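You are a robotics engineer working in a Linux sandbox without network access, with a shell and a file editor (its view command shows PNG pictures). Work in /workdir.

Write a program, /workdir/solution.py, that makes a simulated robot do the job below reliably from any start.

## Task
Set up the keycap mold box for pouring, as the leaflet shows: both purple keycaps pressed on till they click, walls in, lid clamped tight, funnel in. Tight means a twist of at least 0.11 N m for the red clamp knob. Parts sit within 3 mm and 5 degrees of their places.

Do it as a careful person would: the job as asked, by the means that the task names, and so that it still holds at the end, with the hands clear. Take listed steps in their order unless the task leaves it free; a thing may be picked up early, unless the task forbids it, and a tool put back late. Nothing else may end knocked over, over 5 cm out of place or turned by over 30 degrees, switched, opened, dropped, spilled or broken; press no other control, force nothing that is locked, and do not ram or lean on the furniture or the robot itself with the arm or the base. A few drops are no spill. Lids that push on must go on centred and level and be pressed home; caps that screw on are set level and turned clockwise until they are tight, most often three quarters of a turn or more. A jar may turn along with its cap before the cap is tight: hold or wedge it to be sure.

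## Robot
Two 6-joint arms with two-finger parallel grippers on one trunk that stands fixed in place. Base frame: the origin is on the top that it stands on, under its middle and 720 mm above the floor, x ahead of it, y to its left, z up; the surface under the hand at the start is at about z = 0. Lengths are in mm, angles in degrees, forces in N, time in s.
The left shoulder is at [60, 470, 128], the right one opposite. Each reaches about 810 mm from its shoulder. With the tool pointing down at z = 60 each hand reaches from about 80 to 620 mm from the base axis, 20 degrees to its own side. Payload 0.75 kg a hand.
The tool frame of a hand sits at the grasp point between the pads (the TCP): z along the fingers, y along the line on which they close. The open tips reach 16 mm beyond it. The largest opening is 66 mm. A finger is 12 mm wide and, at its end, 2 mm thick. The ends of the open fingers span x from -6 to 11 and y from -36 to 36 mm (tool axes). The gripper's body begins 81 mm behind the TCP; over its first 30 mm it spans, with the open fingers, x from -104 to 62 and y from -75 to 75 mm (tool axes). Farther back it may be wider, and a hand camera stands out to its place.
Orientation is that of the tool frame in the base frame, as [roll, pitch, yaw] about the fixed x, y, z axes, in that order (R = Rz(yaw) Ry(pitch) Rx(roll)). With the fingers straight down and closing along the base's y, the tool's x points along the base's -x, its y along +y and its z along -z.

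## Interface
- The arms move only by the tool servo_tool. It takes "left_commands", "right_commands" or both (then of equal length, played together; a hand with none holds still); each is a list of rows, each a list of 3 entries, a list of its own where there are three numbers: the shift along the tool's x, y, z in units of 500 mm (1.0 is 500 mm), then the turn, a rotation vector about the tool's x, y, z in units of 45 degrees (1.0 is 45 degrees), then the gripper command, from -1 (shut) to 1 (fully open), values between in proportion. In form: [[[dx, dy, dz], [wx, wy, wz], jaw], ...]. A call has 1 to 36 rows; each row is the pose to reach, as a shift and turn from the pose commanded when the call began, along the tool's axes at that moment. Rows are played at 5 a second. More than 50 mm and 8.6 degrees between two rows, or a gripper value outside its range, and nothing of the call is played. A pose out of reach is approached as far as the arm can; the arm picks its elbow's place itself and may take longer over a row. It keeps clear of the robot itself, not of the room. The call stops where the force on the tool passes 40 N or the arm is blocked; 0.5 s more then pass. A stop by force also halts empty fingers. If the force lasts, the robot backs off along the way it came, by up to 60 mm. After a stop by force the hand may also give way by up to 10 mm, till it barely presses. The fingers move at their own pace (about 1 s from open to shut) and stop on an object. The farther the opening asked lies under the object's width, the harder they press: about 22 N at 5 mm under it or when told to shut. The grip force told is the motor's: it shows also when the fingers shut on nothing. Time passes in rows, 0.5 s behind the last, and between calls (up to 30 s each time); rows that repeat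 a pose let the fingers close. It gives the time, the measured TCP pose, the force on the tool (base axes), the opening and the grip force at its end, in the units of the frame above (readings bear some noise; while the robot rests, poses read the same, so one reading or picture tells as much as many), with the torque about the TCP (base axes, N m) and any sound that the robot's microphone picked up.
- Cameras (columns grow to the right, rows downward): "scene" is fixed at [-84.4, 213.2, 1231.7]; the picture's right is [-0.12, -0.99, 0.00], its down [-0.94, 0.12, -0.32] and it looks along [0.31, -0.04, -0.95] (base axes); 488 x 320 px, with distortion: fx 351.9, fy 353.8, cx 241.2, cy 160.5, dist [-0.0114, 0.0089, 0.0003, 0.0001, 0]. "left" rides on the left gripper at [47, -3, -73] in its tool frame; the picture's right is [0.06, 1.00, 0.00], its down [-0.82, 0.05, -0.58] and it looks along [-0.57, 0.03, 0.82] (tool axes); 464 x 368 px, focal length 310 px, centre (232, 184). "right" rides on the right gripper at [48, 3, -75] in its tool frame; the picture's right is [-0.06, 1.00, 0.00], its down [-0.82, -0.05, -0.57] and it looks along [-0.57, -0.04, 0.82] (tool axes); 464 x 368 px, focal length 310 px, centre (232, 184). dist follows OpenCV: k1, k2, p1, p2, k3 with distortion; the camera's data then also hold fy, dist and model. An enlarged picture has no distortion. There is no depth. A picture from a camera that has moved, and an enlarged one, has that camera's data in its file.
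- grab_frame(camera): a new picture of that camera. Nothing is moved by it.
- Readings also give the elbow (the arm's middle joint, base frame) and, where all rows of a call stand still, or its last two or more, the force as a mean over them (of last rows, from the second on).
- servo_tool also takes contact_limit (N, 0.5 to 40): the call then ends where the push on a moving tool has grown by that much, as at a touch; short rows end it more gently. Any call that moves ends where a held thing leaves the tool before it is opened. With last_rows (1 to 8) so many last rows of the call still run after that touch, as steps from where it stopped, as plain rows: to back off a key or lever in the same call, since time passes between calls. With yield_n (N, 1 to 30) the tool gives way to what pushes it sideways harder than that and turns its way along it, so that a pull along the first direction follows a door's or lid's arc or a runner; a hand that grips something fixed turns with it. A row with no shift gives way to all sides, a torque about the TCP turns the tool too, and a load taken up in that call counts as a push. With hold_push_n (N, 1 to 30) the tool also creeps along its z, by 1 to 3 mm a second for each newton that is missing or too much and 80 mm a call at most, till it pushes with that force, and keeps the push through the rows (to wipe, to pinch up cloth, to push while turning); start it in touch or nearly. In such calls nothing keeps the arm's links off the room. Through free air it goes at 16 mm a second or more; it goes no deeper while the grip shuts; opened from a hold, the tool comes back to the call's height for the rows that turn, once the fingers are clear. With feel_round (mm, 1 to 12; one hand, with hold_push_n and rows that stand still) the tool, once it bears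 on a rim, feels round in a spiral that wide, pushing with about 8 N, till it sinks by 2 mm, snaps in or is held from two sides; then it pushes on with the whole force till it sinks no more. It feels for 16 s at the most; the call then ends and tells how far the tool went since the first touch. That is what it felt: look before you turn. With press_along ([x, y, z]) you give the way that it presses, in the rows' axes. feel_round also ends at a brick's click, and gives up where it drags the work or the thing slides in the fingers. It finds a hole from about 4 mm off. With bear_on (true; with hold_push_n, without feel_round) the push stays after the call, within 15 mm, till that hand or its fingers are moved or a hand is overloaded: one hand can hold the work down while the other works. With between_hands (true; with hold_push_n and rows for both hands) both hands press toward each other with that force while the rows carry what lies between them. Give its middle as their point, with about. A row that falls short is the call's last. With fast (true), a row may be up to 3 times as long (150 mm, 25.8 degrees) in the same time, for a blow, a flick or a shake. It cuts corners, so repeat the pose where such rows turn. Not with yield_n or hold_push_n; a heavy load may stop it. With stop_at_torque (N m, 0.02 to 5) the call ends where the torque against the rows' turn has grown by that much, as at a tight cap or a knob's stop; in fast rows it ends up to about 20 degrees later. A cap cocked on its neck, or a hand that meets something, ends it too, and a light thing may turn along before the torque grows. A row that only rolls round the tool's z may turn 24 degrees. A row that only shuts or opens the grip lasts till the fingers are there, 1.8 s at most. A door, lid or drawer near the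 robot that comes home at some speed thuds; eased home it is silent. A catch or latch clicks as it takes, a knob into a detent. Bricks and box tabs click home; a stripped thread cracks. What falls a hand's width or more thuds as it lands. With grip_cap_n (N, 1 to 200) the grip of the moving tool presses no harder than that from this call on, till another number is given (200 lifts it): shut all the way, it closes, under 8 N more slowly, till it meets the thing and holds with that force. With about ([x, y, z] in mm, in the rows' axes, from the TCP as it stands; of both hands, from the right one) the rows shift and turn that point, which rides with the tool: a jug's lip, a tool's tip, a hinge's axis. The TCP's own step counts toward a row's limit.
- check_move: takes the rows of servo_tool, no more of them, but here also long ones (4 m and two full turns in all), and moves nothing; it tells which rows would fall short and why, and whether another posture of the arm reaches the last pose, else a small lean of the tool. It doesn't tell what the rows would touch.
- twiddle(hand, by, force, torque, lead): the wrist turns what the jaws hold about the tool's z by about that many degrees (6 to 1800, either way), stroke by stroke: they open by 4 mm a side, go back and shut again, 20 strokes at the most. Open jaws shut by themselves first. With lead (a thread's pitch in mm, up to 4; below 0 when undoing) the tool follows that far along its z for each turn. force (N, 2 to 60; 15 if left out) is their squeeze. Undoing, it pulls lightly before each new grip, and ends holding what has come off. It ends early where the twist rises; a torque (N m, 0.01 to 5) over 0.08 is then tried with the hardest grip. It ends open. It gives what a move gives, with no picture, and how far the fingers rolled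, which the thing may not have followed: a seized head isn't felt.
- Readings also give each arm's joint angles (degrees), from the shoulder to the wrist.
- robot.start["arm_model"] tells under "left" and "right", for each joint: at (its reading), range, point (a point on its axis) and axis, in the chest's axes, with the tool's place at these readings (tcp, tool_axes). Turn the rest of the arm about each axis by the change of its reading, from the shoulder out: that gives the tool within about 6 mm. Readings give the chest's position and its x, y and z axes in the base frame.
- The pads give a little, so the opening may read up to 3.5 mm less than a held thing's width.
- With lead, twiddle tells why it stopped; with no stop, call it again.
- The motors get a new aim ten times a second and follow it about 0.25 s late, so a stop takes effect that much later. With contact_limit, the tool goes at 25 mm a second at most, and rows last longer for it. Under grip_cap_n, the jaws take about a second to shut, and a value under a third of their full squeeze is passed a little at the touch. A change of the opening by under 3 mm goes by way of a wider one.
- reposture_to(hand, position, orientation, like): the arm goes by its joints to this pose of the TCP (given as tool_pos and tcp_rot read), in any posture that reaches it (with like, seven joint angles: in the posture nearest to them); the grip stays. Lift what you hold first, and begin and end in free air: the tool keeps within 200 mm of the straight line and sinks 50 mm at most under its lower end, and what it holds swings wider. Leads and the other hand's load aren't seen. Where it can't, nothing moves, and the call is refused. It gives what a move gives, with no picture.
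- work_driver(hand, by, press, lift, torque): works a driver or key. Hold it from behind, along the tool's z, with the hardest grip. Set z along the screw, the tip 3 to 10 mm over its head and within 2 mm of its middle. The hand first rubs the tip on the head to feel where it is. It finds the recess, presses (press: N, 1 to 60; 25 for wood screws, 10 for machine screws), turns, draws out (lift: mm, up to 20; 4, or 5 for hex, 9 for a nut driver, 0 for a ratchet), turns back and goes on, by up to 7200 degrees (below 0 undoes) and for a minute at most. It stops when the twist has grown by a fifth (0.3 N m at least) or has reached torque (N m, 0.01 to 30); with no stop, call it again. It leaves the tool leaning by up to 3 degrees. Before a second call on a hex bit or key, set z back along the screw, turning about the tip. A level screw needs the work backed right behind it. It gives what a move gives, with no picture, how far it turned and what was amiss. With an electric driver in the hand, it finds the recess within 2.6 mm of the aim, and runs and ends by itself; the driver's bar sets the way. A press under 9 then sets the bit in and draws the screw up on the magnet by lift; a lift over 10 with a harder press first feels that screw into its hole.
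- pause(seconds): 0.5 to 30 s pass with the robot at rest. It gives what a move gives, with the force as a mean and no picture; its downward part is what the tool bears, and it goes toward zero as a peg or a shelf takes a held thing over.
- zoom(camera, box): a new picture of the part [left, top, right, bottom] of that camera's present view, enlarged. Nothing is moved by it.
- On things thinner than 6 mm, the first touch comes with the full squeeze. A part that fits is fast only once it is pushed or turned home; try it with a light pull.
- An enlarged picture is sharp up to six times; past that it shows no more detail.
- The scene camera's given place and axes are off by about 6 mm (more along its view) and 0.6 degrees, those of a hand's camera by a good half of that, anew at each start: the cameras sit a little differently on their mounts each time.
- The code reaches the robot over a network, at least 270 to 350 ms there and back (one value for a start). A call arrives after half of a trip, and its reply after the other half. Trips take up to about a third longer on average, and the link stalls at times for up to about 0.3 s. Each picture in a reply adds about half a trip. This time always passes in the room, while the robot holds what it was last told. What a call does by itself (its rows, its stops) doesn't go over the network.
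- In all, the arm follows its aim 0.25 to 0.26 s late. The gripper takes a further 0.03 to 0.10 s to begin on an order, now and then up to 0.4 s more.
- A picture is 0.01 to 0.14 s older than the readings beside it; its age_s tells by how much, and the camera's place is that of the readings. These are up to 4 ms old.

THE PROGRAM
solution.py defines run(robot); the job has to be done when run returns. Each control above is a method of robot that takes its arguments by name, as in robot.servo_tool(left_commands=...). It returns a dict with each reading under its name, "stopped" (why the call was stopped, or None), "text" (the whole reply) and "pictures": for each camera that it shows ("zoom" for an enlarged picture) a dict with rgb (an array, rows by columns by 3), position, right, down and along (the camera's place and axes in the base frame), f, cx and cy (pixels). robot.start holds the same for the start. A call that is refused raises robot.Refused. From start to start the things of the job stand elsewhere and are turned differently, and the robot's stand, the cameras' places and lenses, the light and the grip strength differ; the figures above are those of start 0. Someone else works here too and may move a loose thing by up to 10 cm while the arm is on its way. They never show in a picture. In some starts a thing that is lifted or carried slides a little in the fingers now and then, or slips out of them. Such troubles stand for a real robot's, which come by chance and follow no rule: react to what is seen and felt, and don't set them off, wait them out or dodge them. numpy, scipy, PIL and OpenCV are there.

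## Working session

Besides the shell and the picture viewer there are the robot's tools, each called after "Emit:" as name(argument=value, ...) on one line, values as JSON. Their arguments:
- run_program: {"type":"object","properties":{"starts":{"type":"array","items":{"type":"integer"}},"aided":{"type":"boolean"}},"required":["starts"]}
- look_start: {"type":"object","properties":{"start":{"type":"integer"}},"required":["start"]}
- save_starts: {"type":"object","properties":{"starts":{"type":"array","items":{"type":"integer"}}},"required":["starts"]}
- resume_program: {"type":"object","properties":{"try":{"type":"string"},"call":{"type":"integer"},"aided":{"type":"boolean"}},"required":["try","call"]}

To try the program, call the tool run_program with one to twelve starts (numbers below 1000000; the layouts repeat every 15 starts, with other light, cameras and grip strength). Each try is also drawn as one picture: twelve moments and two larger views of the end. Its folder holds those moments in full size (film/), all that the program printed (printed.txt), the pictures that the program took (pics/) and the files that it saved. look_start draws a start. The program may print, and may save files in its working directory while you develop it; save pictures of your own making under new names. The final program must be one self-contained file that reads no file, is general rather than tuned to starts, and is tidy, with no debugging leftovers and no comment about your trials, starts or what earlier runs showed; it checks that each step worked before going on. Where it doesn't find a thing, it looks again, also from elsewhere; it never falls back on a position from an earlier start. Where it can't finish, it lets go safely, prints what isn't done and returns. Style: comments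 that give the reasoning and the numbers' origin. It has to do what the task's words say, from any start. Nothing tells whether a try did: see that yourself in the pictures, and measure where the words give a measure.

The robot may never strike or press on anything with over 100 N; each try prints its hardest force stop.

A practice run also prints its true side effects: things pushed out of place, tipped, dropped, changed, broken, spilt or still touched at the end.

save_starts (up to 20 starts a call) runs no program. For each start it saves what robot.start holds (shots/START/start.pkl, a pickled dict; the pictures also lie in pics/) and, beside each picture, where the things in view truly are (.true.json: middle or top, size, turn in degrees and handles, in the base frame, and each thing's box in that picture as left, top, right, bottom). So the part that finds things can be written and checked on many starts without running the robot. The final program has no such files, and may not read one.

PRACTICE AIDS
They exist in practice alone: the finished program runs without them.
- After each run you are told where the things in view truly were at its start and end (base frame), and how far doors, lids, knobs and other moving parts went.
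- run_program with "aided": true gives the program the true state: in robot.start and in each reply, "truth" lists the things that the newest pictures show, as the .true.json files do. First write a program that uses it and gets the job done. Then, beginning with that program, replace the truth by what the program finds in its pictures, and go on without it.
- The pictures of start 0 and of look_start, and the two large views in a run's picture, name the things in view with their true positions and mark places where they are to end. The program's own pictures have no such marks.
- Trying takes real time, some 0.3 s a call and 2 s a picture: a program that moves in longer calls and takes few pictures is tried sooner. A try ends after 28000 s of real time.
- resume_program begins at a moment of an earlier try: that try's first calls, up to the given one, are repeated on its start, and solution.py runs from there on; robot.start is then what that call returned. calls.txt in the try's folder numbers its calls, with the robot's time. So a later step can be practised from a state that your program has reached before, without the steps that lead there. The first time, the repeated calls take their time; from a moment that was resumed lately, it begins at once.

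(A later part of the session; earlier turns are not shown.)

Emit:
run_program(starts=[4006,4007,4008,4009,4010,4011,4014,4015,4016,4017,4018,4019])

```text
start 4006: the program ran to its end; ended at 1516 s after 728 calls; force stops 0; side effects: none; picture: runs/036_start4006/film.png
truly, at the start (base frame, mm): mold box base middle [243.0, 150.0, 40.0], turned 82.0 degrees; long mold wall middle [332.0, 374.0, 24.0], turned -90.0 degrees; short mold wall middle [332.0, 282.0, 24.0], turned -90.0 degrees; long mold wall middle [277.0, 374.0, 24.0], turned -90.0 degrees; short mold wall middle [277.0, 282.0, 24.0], turned -90.0 degrees; white mold lid middle [312.0, -58.0, 18.0], turned -90.0 degrees; yellow pouring funnel middle [359.0, 99.0, 28.0], turned -73.0 degrees; purple master keycap middle [360.0, 344.0, 15.0], turned 130.0 degrees; red clamp knob middle [176.0, 26.0, 14.0], turned -153.0 degrees; purple master keycap middle [433.0, 190.0, 8.0], turned -163.0 degrees; red clamp knob middle [340.0, 217.0, 14.0], turned -128.0 degrees; folded purple t-shirt middle [321.0, -331.0, 31.0], turned -89.0 degrees; folded purple t-shirt middle [314.0, -326.0, 10.0], turned -91.0 degrees; teal t-shirt middle [556.0, -339.0, 28.0]; leaflet middle [523.0, 465.0, 133.0], turned -89.0 degrees; orange t-shirt middle [308.0, 619.0, 28.0]
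truly, at the end (base frame, mm): mold box base middle [244.0, 149.0, 40.0], turned 82.0 degrees; long mold wall middle [332.0, 374.0, 24.0], turned -90.0 degrees; short mold wall middle [332.0, 282.0, 24.0], turned -90.0 degrees; long mold wall middle [277.0, 374.0, 24.0], turned -90.0 degrees; short mold wall middle [277.0, 282.0, 24.0], turned -90.0 degrees; white mold lid middle [234.0, -12.0, 42.0], turned -108.0 degrees; yellow pouring funnel middle [217.0, -42.0, 22.0], turned 165.0 degrees; purple master keycap middle [360.0, 344.0, 15.0], turned 130.0 degrees; red clamp knob middle [176.0, 26.0, 14.0], turned -153.0 degrees; purple master keycap middle [433.0, 190.0, 8.0], turned -163.0 degrees; red clamp knob middle [253.0, 216.0, 28.0], turned -179.0 degrees; orange t-shirt middle [308.0, 619.0, 28.0]; folded purple t-shirt middle [321.0, -331.0, 31.0], turned -89.0 degrees; leaflet middle [523.0, 465.0, 133.0], turned -89.0 degrees; folded purple t-shirt middle [314.0, -326.0, 10.0], turned -91.0 degrees
funnel ok; Trying again, as the lid isn't where it was.
Trying again, as the lid isn't where it was.
lid ok; Trying again, as the knob doesn't get into its place.
Trying again, as no grasp takes the knob to its place.
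Trying again, as no grasp takes the knob to its place.
Trying again, as the knob doesn't get into its place.
Trying again, as the knob doesn't get into its place.
Trying again, as the knob doesn't get into its place.
Trying again, as the knob doesn't get into its place.
Trying again, as the knob doesn't lie as it seemed.
Trying again, as the knob doesn't lie as it seemed.
knob FAILED the knob doesn't get into its place;

start 4007: the program ran to its end; ended at 711 s after 359 calls; force stops 0; side effects: none; picture: runs/036_start4007/film.png
truly, at the start (base frame, mm): mold box base middle [275.0, 140.0, 40.0], turned -90.0 degrees; long mold wall middle [335.0, 370.0, 24.0], turned -90.0 degrees; short mold wall middle [335.0, 278.0, 24.0], turned -90.0 degrees; long mold wall middle [280.0, 370.0, 24.0], turned -90.0 degrees; short mold wall middle [280.0, 278.0, 24.0], turned -90.0 degrees; white mold lid middle [315.0, -63.0, 18.0], turned -90.0 degrees; yellow pouring funnel middle [116.0, 79.0, 14.0], turned -75.0 degrees; purple master keycap middle [120.0, 260.0, 8.0], turned -90.0 degrees; red clamp knob middle [233.0, 256.0, 14.0], turned -43.0 degrees; purple master keycap middle [467.0, 204.0, 8.0], turned -54.0 degrees; red clamp knob middle [400.0, 177.0, 7.0], turned -163.0 degrees; folded purple t-shirt middle [321.0, -331.0, 31.0], turned -89.0 degrees; folded purple t-shirt middle [314.0, -326.0, 10.0], turned -91.0 degrees; teal t-shirt middle [556.0, -339.0, 28.0]; mold box kit board middle [275.0, 140.0, 11.0], turned -90.0 degrees; leaflet middle [525.0, 540.0, 133.0], turned -90.0 degrees
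truly, at the end (base frame, mm): mold box base middle [275.0, 140.0, 40.0], turned -90.0 degrees; long mold wall middle [335.0, 370.0, 24.0], turned -90.0 degrees; short mold wall middle [335.0, 278.0, 24.0], turned -90.0 degrees; long mold wall middle [280.0, 370.0, 24.0], turned -90.0 degrees; short mold wall middle [280.0, 278.0, 24.0], turned -90.0 degrees; white mold lid middle [345.0, -11.0, 18.0], turned -121.0 degrees; yellow pouring funnel middle [214.0, -21.0, 28.0], turned -60.0 degrees; purple master keycap middle [120.0, 260.0, 8.0], turned -90.0 degrees; red clamp knob middle [275.0, 208.0, 74.0], turned -50.0 degrees; purple master keycap middle [467.0, 204.0, 8.0], turned -54.0 degrees; red clamp knob middle [400.0, 177.0, 7.0], turned -163.0 degrees; orange t-shirt middle [308.0, 619.0, 28.0]; leaflet middle [525.0, 540.0, 133.0], turned -90.0 degrees; folded purple t-shirt middle [321.0, -331.0, 31.0], turned -89.0 degrees; folded purple t-shirt middle [314.0, -326.0, 10.0], turned -91.0 degrees
funnel ok; Trying again, as the lid isn't where it was.
lid ok; knob ok;

start 4008: the program ran to its end; ended at 860 s after 417 calls; force stops 0; side effects: none; picture: runs/036_start4008/film.png
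truly, at the start (base frame, mm): mold box base middle [201.0, -51.0, 38.0], turned 0.0 degrees; long mold wall middle [360.0, 233.0, 24.0], turned -90.0 degrees; short mold wall middle [360.0, 141.0, 24.0], turned -90.0 degrees; long mold wall middle [305.0, 233.0, 24.0], turned -90.0 degrees; short mold wall middle [305.0, 141.0, 24.0], turned -90.0 degrees; white mold lid middle [338.0, -200.0, 18.0], turned -90.0 degrees; yellow pouring funnel middle [148.0, -154.0, 14.0], turned -151.0 degrees; red clamp knob middle [397.0, -256.0, 14.0], turned 112.0 degrees; purple master keycap middle [159.0, 247.0, 8.0], turned -22.0 degrees; red clamp knob middle [96.0, 25.0, 7.0], turned -104.0 degrees; mold box kit board middle [299.0, 3.0, 11.0], turned -90.0 degrees; folded purple t-shirt middle [320.0, -431.0, 31.0], turned -89.0 degrees; folded purple t-shirt middle [314.0, -426.0, 10.0], turned -91.0 degrees; teal t-shirt middle [556.0, -439.0, 28.0]
truly, at the end (base frame, mm): mold box base middle [201.0, -51.0, 38.0], turned 0.0 degrees; long mold wall middle [361.0, 233.0, 24.0], turned -90.0 degrees; short mold wall middle [360.0, 141.0, 24.0], turned -90.0 degrees; long mold wall middle [306.0, 233.0, 24.0], turned -90.0 degrees; short mold wall middle [305.0, 141.0, 24.0], turned -90.0 degrees; white mold lid middle [287.0, -252.0, 18.0], turned -108.0 degrees; yellow pouring funnel middle [122.0, 147.0, 21.0], turned 15.0 degrees; purple master keycap middle [267.0, 339.0, 8.0], turned -65.0 degrees; red clamp knob middle [132.0, -51.0, 70.0], turned 103.0 degrees; purple master keycap middle [159.0, 247.0, 8.0], turned -22.0 degrees; red clamp knob middle [43.0, -28.0, 7.0], turned -92.0 degrees; orange t-shirt middle [308.0, 518.0, 28.0]; folded purple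 t-shirt middle [321.0, -434.0, 31.0], turned -89.0 degrees; folded purple t-shirt middle [314.0, -426.0, 10.0], turned -91.0 degrees
funnel ok; Trying again, as the lid isn't where it was.
lid ok; Trying again, as the knob isn't where it was.
knob ok;

start 4009: the program ran to its end; ended at 1126 s after 530 calls; force stops 0; side effects: none; picture: runs/036_start4009/film.png
truly, at the start (base frame, mm): mold box base middle [307.0, 119.0, 40.0], turned 6.0 degrees; long mold wall middle [335.0, 370.0, 24.0], turned -90.0 degrees; short mold wall middle [335.0, 278.0, 24.0], turned -90.0 degrees; long mold wall middle [280.0, 370.0, 24.0], turned -90.0 degrees; short mold wall middle [280.0, 278.0, 24.0], turned -90.0 degrees; white mold lid middle [315.0, -63.0, 18.0], turned -90.0 degrees; yellow pouring funnel middle [151.0, 148.0, 21.0], turned -165.0 degrees; purple master keycap middle [92.0, 279.0, 8.0], turned -53.0 degrees; red clamp knob middle [167.0, -133.0, 14.0], turned 115.0 degrees; purple master keycap middle [363.0, 225.0, 15.0], turned 83.0 degrees; red clamp knob middle [460.0, 179.0, 7.0], turned -177.0 degrees; mold box kit board middle [275.0, 140.0, 11.0], turned -90.0 degrees; leaflet middle [549.0, 447.0, 133.0], turned -88.0 degrees; orange t-shirt middle [308.0, 618.0, 28.0]; folded purple t-shirt middle [320.0, -331.0, 31.0], turned -89.0 degrees; folded purple t-shirt middle [314.0, -326.0, 10.0], turned -91.0 degrees
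truly, at the end (base frame, mm): mold box base middle [307.0, 119.0, 40.0], turned 6.0 degrees; long mold wall middle [335.0, 370.0, 24.0], turned -90.0 degrees; short mold wall middle [335.0, 278.0, 24.0], turned -90.0 degrees; long mold wall middle [280.0, 370.0, 24.0], turned -90.0 degrees; short mold wall middle [280.0, 280.0, 24.0], turned -90.0 degrees; white mold lid middle [327.0, -31.0, 18.0], turned -56.0 degrees; yellow pouring funnel middle [214.0, -21.0, 28.0], turned 150.0 degrees; purple master keycap middle [92.0, 279.0, 8.0], turned -53.0 degrees; red clamp knob middle [375.0, 126.0, 74.0], turned 143.0 degrees; purple master keycap middle [363.0, 225.0, 15.0], turned 83.0 degrees; red clamp knob middle [375.0, 126.0, 28.0], turned 1.0 degrees; orange t-shirt middle [308.0, 618.0, 28.0]; folded purple t-shirt middle [320.0, -331.0, 31.0], turned -89.0 degrees; folded purple t-shirt middle [314.0, -326.0, 10.0], turned -91.0 degrees
funnel ok; Trying again, as the lid isn't where it was.
lid ok; Trying again, as the knob doesn't get into its place.
Trying again, as the left arm was stopped on its way (stopped in row 10 (left hand): the held thing left the tool; the commanded pose is now the measured one).
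Trying again, as the knob doesn't get into its place.
Trying again, as no grasp takes the knob to its place.
Trying again, as the knob isn't where it was.
knob ok;

start 4010: the program ran to its end; ended at 681 s after 365 calls; force stops 0; side effects: none; picture: runs/036_start4010/film.png
truly, at the start (base frame, mm): mold box base middle [142.0, 171.0, 37.0], turned -98.0 degrees; long mold wall middle [335.0, 370.0, 24.0], turned -90.0 degrees; short mold wall middle [335.0, 278.0, 24.0], turned -90.0 degrees; long mold wall middle [280.0, 370.0, 24.0], turned -90.0 degrees; short mold wall middle [280.0, 278.0, 24.0], turned -90.0 degrees; white mold lid middle [315.0, -62.0, 18.0], turned -90.0 degrees; yellow pouring funnel middle [263.0, 152.0, 28.0], turned -152.0 degrees; purple master keycap middle [178.0, 450.0, 11.0], turned 83.0 degrees; red clamp knob middle [248.0, 262.0, 14.0], turned -68.0 degrees; purple master keycap middle [183.0, 504.0, 8.0], turned 135.0 degrees; red clamp knob middle [396.0, 162.0, 9.0], turned 47.0 degrees; folded purple t-shirt middle [321.0, -331.0, 31.0], turned -89.0 degrees; folded purple t-shirt middle [314.0, -326.0, 10.0], turned -91.0 degrees; teal t-shirt middle [556.0, -339.0, 28.0]; leaflet middle [540.0, 496.0, 133.0], turned -87.0 degrees; orange t-shirt middle [308.0, 619.0, 28.0]
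truly, at the end (base frame, mm): mold box base middle [142.0, 171.0, 37.0], turned -98.0 degrees; long mold wall middle [335.0, 370.0, 24.0], turned -90.0 degrees; short mold wall middle [335.0, 278.0, 24.0], turned -90.0 degrees; long mold wall middle [280.0, 370.0, 24.0], turned -90.0 degrees; short mold wall middle [280.0, 278.0, 24.0], turned -90.0 degrees; white mold lid middle [352.0, 20.0, 16.0], turned -106.0 degrees; yellow pouring funnel middle [254.0, 181.0, 28.0], turned -168.0 degrees; purple master keycap middle [178.0, 450.0, 11.0], turned 84.0 degrees; red clamp knob middle [148.0, 239.0, 71.0], turned -164.0 degrees; purple master keycap middle [183.0, 504.0, 8.0], turned 135.0 degrees; red clamp knob middle [396.0, 162.0, 9.0], turned 47.0 degrees; orange t-shirt middle [308.0, 619.0, 28.0]; folded purple t-shirt middle [321.0, -331.0, 31.0], turned -89.0 degrees; leaflet middle [540.0, 496.0, 133.0], turned -87.0 degrees; folded purple t-shirt middle [314.0, -326.0, 10.0], turned -91.0 degrees
funnel ok; Trying again, as the lid isn't where it was.
lid ok; knob ok;

start 4011: the program ran to its end; ended at 497 s after 228 calls; force stops 0; side effects: none; picture: runs/036_start4011/film.png
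truly, at the start (base frame, mm): mold box base middle [107.0, 215.0, 38.0], turned 80.0 degrees; long mold wall middle [288.0, 437.0, 24.0], turned -90.0 degrees; short mold wall middle [289.0, 345.0, 24.0], turned -90.0 degrees; long mold wall middle [233.0, 437.0, 24.0], turned -90.0 degrees; short mold wall middle [234.0, 345.0, 24.0], turned -90.0 degrees; white mold lid middle [269.0, 4.0, 18.0], turned -90.0 degrees; yellow pouring funnel middle [139.0, -122.0, 21.0], turned 113.0 degrees; purple master keycap middle [403.0, 145.0, 8.0], turned 174.0 degrees; red clamp knob middle [309.0, 168.0, 14.0], turned 52.0 degrees; purple master keycap middle [320.0, 467.0, 15.0], turned 103.0 degrees; red clamp knob middle [79.0, 40.0, 7.0], turned 134.0 degrees; teal t-shirt middle [506.0, -289.0, 28.0]; folded purple t-shirt middle [271.0, -281.0, 31.0], turned -89.0 degrees; folded purple t-shirt middle [264.0, -276.0, 10.0], turned -91.0 degrees; mold box kit board middle [229.0, 207.0, 11.0], turned -90.0 degrees; leaflet middle [475.0, 590.0, 133.0], turned -90.0 degrees
truly, at the end (base frame, mm): mold box base middle [107.0, 215.0, 38.0], turned 80.0 degrees; long mold wall middle [288.0, 437.0, 24.0], turned -90.0 degrees; short mold wall middle [289.0, 345.0, 24.0], turned -90.0 degrees; long mold wall middle [233.0, 437.0, 24.0], turned -90.0 degrees; short mold wall middle [234.0, 345.0, 24.0], turned -90.0 degrees; white mold lid middle [255.0, 61.0, 17.0], turned -63.0 degrees; yellow pouring funnel middle [230.0, 211.0, 21.0], turned 129.0 degrees; purple master keycap middle [403.0, 145.0, 8.0], turned 174.0 degrees; red clamp knob middle [309.0, 168.0, 14.0], turned 52.0 degrees; purple master keycap middle [320.0, 467.0, 15.0], turned 103.0 degrees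; red clamp knob middle [119.0, 282.0, 26.0], turned -177.0 degrees; orange t-shirt middle [258.0, 669.0, 28.0]; leaflet middle [475.0, 590.0, 133.0], turned -90.0 degrees; folded purple t-shirt middle [271.0, -281.0, 31.0], turned -89.0 degrees
Trying again, as the funnel isn't where it was.
Trying again, as the funnel isn't where it was.
Trying again, as the funnel isn't where it was.
funnel FAILED the funnel isn't where it was; lid FAILED the left arm was stopped on its way (stopped in row 5 (left hand): the held thing left the tool; the commanded pose is now the measured one); Trying again, as the knob doesn't get into its place.
knob ok;

start 4014: the program ran to its end; ended at 679 s after 345 calls; force stops 0; side effects: none; picture: runs/036_start4014/film.png
truly, at the start (base frame, mm): mold box base middle [284.0, 123.0, 40.0], turned -91.0 degrees; long mold wall middle [349.0, 352.0, 24.0], turned -91.0 degrees; short mold wall middle [347.0, 260.0, 24.0], turned -91.0 degrees; long mold wall middle [294.0, 353.0, 24.0], turned -91.0 degrees; short mold wall middle [292.0, 261.0, 24.0], turned -91.0 degrees; white mold lid middle [320.0, -80.0, 18.0], turned -91.0 degrees; yellow pouring funnel middle [200.0, 57.0, 28.0], turned 6.0 degrees; purple master keycap middle [358.0, 58.0, 15.0], turned -162.0 degrees; red clamp knob middle [117.0, 24.0, 7.0], turned -51.0 degrees; purple master keycap middle [396.0, 413.0, 15.0], turned 155.0 degrees; red clamp knob middle [263.0, -65.0, 14.0], turned 24.0 degrees; folded purple t-shirt middle [321.0, -331.0, 31.0], turned -89.0 degrees; folded purple t-shirt middle [314.0, -326.0, 10.0], turned -91.0 degrees; teal t-shirt middle [556.0, -339.0, 28.0]; mold box kit board middle [284.0, 123.0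, 11.0], turned -91.0 degrees; leaflet middle [537.0, 526.0, 133.0], turned -87.0 degrees
truly, at the end (base frame, mm): mold box base middle [284.0, 123.0, 40.0], turned -91.0 degrees; long mold wall middle [349.0, 352.0, 24.0], turned -91.0 degrees; short mold wall middle [347.0, 260.0, 24.0], turned -91.0 degrees; long mold wall middle [294.0, 353.0, 24.0], turned -91.0 degrees; short mold wall middle [292.0, 261.0, 24.0], turned -91.0 degrees; white mold lid middle [468.0, 116.0, 7.0], turned -30.0 degrees; yellow pouring funnel middle [125.0, 128.0, 21.0], turned 156.0 degrees; purple master keycap middle [358.0, 58.0, 15.0], turned -162.0 degrees; red clamp knob middle [286.0, 191.0, 74.0], turned 9.0 degrees; purple master keycap middle [396.0, 413.0, 15.0], turned 155.0 degrees; red clamp knob middle [240.0, 10.0, 14.0], turned 27.0 degrees; orange t-shirt middle [308.0, 619.0, 28.0]; leaflet middle [537.0, 526.0, 133.0], turned -87.0 degrees; folded purple t-shirt middle [321.0, -331.0, 31.0], turned -89.0 degrees; folded purple t-shirt middle [314.0, -326.0, 10.0], turned -91.0 degrees
funnel ok; lid ok; Trying again, as the knob isn't where it was.
knob ok;

start 4015: the program ran to its end; ended at 874 s after 409 calls; force stops 0; side effects: none; picture: runs/036_start4015/film.png
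truly, at the start (base frame, mm): mold box base middle [159.0, 1.0, 38.0], turned -5.0 degrees; long mold wall middle [335.0, 370.0, 24.0], turned -90.0 degrees; short mold wall middle [335.0, 278.0, 24.0], turned -90.0 degrees; long mold wall middle [280.0, 370.0, 24.0], turned -90.0 degrees; short mold wall middle [280.0, 278.0, 24.0], turned -90.0 degrees; white mold lid middle [315.0, -63.0, 18.0], turned -90.0 degrees; yellow pouring funnel middle [382.0, 160.0, 28.0], turned -169.0 degrees; purple master keycap middle [180.0, 174.0, 15.0], turned 155.0 degrees; red clamp knob middle [127.0, -127.0, 7.0], turned -75.0 degrees; purple master keycap middle [67.0, 277.0, 8.0], turned 180.0 degrees; red clamp knob middle [242.0, -179.0, 7.0], turned 166.0 degrees; leaflet middle [559.0, 438.0, 133.0], turned -84.0 degrees; mold box kit board middle [275.0, 140.0, 11.0], turned -90.0 degrees; folded purple t-shirt middle [320.0, -331.0, 31.0], turned -89.0 degrees; folded purple t-shirt middle [314.0, -326.0, 10.0], turned -91.0 degrees; orange t-shirt middle [308.0, 618.0, 28.0]
truly, at the end (base frame, mm): mold box base middle [159.0, 1.0, 38.0], turned -4.0 degrees; long mold wall middle [335.0, 370.0, 24.0], turned -90.0 degrees; short mold wall middle [335.0, 278.0, 24.0], turned -90.0 degrees; long mold wall middle [280.0, 370.0, 24.0], turned -90.0 degrees; short mold wall middle [280.0, 278.0, 24.0], turned -90.0 degrees; white mold lid middle [454.0, -100.0, 7.0], turned 31.0 degrees; yellow pouring funnel middle [274.0, 99.0, 28.0], turned -20.0 degrees; purple master keycap middle [180.0, 174.0, 15.0], turned 155.0 degrees; red clamp knob middle [89.0, 6.0, 67.0], turned -27.0 degrees; purple master keycap middle [67.0, 277.0, 8.0], turned 180.0 degrees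; red clamp knob middle [242.0, -179.0, 7.0], turned 166.0 degrees; orange t-shirt middle [308.0, 618.0, 28.0]; folded purple t-shirt middle [319.0, -330.0, 31.0], turned -88.0 degrees; folded purple t-shirt middle [313.0, -325.0, 10.0], turned -91.0 degrees
Trying again, as the funnel isn't where it was.
funnel ok; Trying again, as the lid isn't where it was.
lid ok; knob ok;

start 4016: the program ran to its end; ended at 879 s after 443 calls; force stops 0; side effects: none; picture: runs/036_start4016/film.png
truly, at the start (base frame, mm): mold box base middle [139.0, 234.0, 37.0], turned -104.0 degrees; long mold wall middle [353.0, 236.0, 24.0], turned -91.0 degrees; short mold wall middle [351.0, 144.0, 24.0], turned -91.0 degrees; long mold wall middle [298.0, 237.0, 24.0], turned -91.0 degrees; short mold wall middle [296.0, 145.0, 24.0], turned -91.0 degrees; white mold lid middle [326.0, -196.0, 18.0], turned -91.0 degrees; yellow pouring funnel middle [154.0, -190.0, 21.0], turned -96.0 degrees; purple master keycap middle [341.0, 344.0, 8.0], turned 152.0 degrees; red clamp knob middle [222.0, 93.0, 14.0], turned 141.0 degrees; purple master keycap middle [219.0, -10.0, 15.0], turned 4.0 degrees; red clamp knob middle [358.0, 64.0, 14.0], turned 99.0 degrees; folded purple t-shirt middle [321.0, -431.0, 31.0], turned -89.0 degrees; folded purple t-shirt middle [314.0, -426.0, 10.0], turned -91.0 degrees; teal t-shirt middle [556.0, -439.0, 28.0]; leaflet middle [525.0, 440.0, 133.0], turned -90.0 degrees; orange t-shirt middle [308.0, 519.0, 28.0]
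truly, at the end (base frame, mm): mold box base middle [139.0, 234.0, 37.0], turned -104.0 degrees; long mold wall middle [353.0, 236.0, 24.0], turned -91.0 degrees; long mold wall middle [298.0, 237.0, 24.0], turned -91.0 degrees; white mold lid middle [276.0, -36.0, 18.0], turned -35.0 degrees; yellow pouring funnel middle [108.0, 35.0, 14.0], turned 143.0 degrees; purple master keycap middle [341.0, 344.0, 8.0], turned 152.0 degrees; red clamp knob middle [74.0, 29.0, 12.0], turned -108.0 degrees; red clamp knob middle [154.0, 299.0, 73.0], turned -26.0 degrees; orange t-shirt middle [308.0, 519.0, 28.0]; folded purple t-shirt middle [321.0, -431.0, 31.0], turned -89.0 degrees; folded purple t-shirt middle [314.0, -426.0, 10.0], turned -91.0 degrees; leaflet middle [525.0, 440.0, 133.0], turned -90.0 degrees
Trying again, as the funnel isn't where it was.
funnel ok; Trying again, as the lid isn't where it was.
lid ok; knob ok;

start 4017: the program ran to its end; ended at 631 s after 314 calls; force stops 0; side effects: mb knob1 on the floor; picture: runs/036_start4017/film.png
truly, at the start (base frame, mm): mold box base middle [194.0, 27.0, 39.0], turned -15.0 degrees; long mold wall middle [343.0, 273.0, 24.0], turned -92.0 degrees; short mold wall middle [339.0, 181.0, 24.0], turned -92.0 degrees; long mold wall middle [288.0, 275.0, 24.0], turned -92.0 degrees; short mold wall middle [284.0, 183.0, 24.0], turned -92.0 degrees; white mold lid middle [305.0, -159.0, 18.0], turned -92.0 degrees; yellow pouring funnel middle [127.0, -108.0, 14.0], turned 28.0 degrees; purple master keycap middle [355.0, 127.0, 15.0], turned 65.0 degrees; red clamp knob middle [379.0, 49.0, 14.0], turned 11.0 degrees; purple master keycap middle [310.0, -30.0, 15.0],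 turned 45.0 degrees; red clamp knob middle [214.0, -78.0, 14.0], turned -101.0 degrees; mold box kit board middle [273.0, 45.0, 11.0], turned -92.0 degrees; leaflet middle [541.0, 407.0, 133.0], turned -88.0 degrees; orange t-shirt middle [308.0, 518.0, 28.0]; folded purple t-shirt middle [320.0, -431.0, 31.0], turned -89.0 degrees; folded purple t-shirt middle [314.0, -426.0, 10.0], turned -91.0 degrees
truly, at the end (base frame, mm): mold box base middle [193.0, 26.0, 39.0], turned -15.0 degrees; long mold wall middle [343.0, 273.0, 24.0], turned -92.0 degrees; short mold wall middle [339.0, 181.0, 24.0], turned -92.0 degrees; long mold wall middle [288.0, 275.0, 24.0], turned -92.0 degrees; short mold wall middle [284.0, 183.0, 24.0], turned -92.0 degrees; white mold lid middle [286.0, -155.0, 18.0], turned -121.0 degrees; yellow pouring funnel middle [449.0, -121.0, 21.0], turned 50.0 degrees; purple master keycap middle [355.0, 127.0, 15.0], turned 65.0 degrees; red clamp knob middle [127.0, 44.0, 71.0], turned -16.0 degrees; purple master keycap middle [310.0, -30.0, 15.0], turned 45.0 degrees; orange t-shirt middle [308.0, 518.0, 28.0]; folded purple t-shirt middle [320.0, -431.0, 31.0], turned -89.0 degrees; folded purple t-shirt middle [314.0, -426.0, 10.0], turned -91.0 degrees
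funnel ok; lid ok; knob ok;

start 4018: the program ran to its end; ended at 752 s after 362 calls; force stops 0; side effects: none; picture: runs/036_start4018/film.png
truly, at the start (base frame, mm): mold box base middle [148.0, 136.0, 37.0], turned -85.0 degrees; long mold wall middle [335.0, 370.0, 24.0], turned -90.0 degrees; short mold wall middle [335.0, 278.0, 24.0], turned -90.0 degrees; long mold wall middle [280.0, 370.0, 24.0], turned -90.0 degrees; short mold wall middle [280.0, 278.0, 24.0], turned -90.0 degrees; white mold lid middle [315.0, -63.0, 18.0], turned -90.0 degrees; yellow pouring funnel middle [130.0, -7.0, 21.0], turned 4.0 degrees; purple master keycap middle [366.0, 479.0, 8.0], turned 112.0 degrees; red clamp knob middle [367.0, 200.0, 14.0], turned 127.0 degrees; purple master keycap middle [189.0, 426.0, 15.0], turned 163.0 degrees; red clamp knob middle [226.0, -95.0, 14.0], turned -149.0 degrees; folded purple t-shirt middle [321.0, -331.0, 31.0], turned -89.0 degrees; folded purple t-shirt middle [314.0, -326.0, 10.0], turned -91.0 degrees; teal t-shirt middle [556.0, -339.0, 28.0]; mold box kit board middle [275.0, 140.0, 11.0], turned -90.0 degrees; orange t-shirt middle [308.0, 619.0, 28.0]
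truly, at the end (base frame, mm): mold box base middle [147.0, 136.0, 37.0], turned -85.0 degrees; long mold wall middle [335.0, 370.0, 24.0], turned -90.0 degrees; short mold wall middle [335.0, 278.0, 24.0], turned -90.0 degrees; long mold wall middle [280.0, 370.0, 24.0], turned -90.0 degrees; short mold wall middle [280.0, 278.0, 24.0], turned -90.0 degrees; white mold lid middle [458.0, -118.0, 7.0], turned -150.0 degrees; yellow pouring funnel middle [216.0, -16.0, 28.0], turned 131.0 degrees; purple master keycap middle [366.0, 479.0, 8.0], turned 112.0 degrees; red clamp knob middle [138.0, 203.0, 71.0], turned -54.0 degrees; purple master keycap middle [189.0, 426.0, 15.0], turned 163.0 degrees; red clamp knob middle [226.0, -95.0, 14.0], turned -149.0 degrees; orange t-shirt middle [308.0, 619.0, 28.0]; leaflet middle [526.0, 558.0, 133.0], turned -88.0 degrees; folded purple t-shirt middle [321.0, -331.0, 31.0], turned -89.0 degrees; folded purple t-shirt middle [314.0, -326.0, 10.0], turned -91.0 degrees
funnel ok; Trying again, as no grasp takes the lid to its place.
Trying again, as no grasp takes the lid to its place.
lid ok; knob ok;

start 4019: the program ran to its end; ended at 776 s after 386 calls; force stops 0; side effects: none; picture: runs/036_start4019/film.png
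truly, at the start (base frame, mm): mold box base middle [230.0, 199.0, 40.0], turned -90.0 degrees; long mold wall middle [289.0, 429.0, 24.0], turned -90.0 degrees; short mold wall middle [290.0, 337.0, 24.0], turned -90.0 degrees; long mold wall middle [234.0, 429.0, 24.0], turned -90.0 degrees; short mold wall middle [235.0, 337.0, 24.0], turned -90.0 degrees; white mold lid middle [271.0, -4.0, 18.0], turned -90.0 degrees; yellow pouring funnel middle [131.0, 210.0, 28.0], turned 74.0 degrees; purple master keycap middle [417.0, 223.0, 8.0], turned 178.0 degrees; red clamp knob middle [67.0, 104.0, 7.0], turned -48.0 degrees; purple master keycap middle [201.0, 504.0, 12.0], turned 19.0 degrees; red clamp knob middle [340.0, -25.0, 14.0], turned -13.0 degrees; teal t-shirt middle [506.0, -289.0, 28.0]; folded purple t-shirt middle [271.0, -281.0, 31.0], turned -89.0 degrees; folded purple t-shirt middle [264.0, -276.0, 10.0], turned -91.0 degrees; leaflet middle [477.0, 592.0, 133.0], turned -88.0 degrees; mold box kit board middle [230.0, 199.0, 11.0], turned -90.0 degrees
truly, at the end (base frame, mm): mold box base middle [230.0, 198.0, 40.0], turned -90.0 degrees; long mold wall middle [289.0, 429.0, 24.0], turned -90.0 degrees; short mold wall middle [290.0, 337.0, 24.0], turned -90.0 degrees; long mold wall middle [234.0, 428.0, 24.0], turned -90.0 degrees; short mold wall middle [235.0, 337.0, 24.0], turned -89.0 degrees; white mold lid middle [411.0, 119.0, 7.0], turned -30.0 degrees; yellow pouring funnel middle [172.0, 37.0, 28.0], turned -64.0 degrees; purple master keycap middle [417.0, 223.0, 8.0], turned 178.0 degrees; red clamp knob middle [222.0, 309.0, 21.0], turned 144.0 degrees; purple master keycap middle [201.0, 504.0, 12.0], turned 19.0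 degrees; red clamp knob middle [230.0, 266.0, 74.0], turned 63.0 degrees; orange t-shirt middle [258.0, 669.0, 28.0]; leaflet middle [477.0, 592.0, 133.0], turned -88.0 degrees; folded purple t-shirt middle [271.0, -281.0, 31.0], turned -89.0 degrees
funnel ok; Trying again, as the lid isn't where it was.
lid ok; Trying again, as the knob isn't where it was.
knob ok;
```

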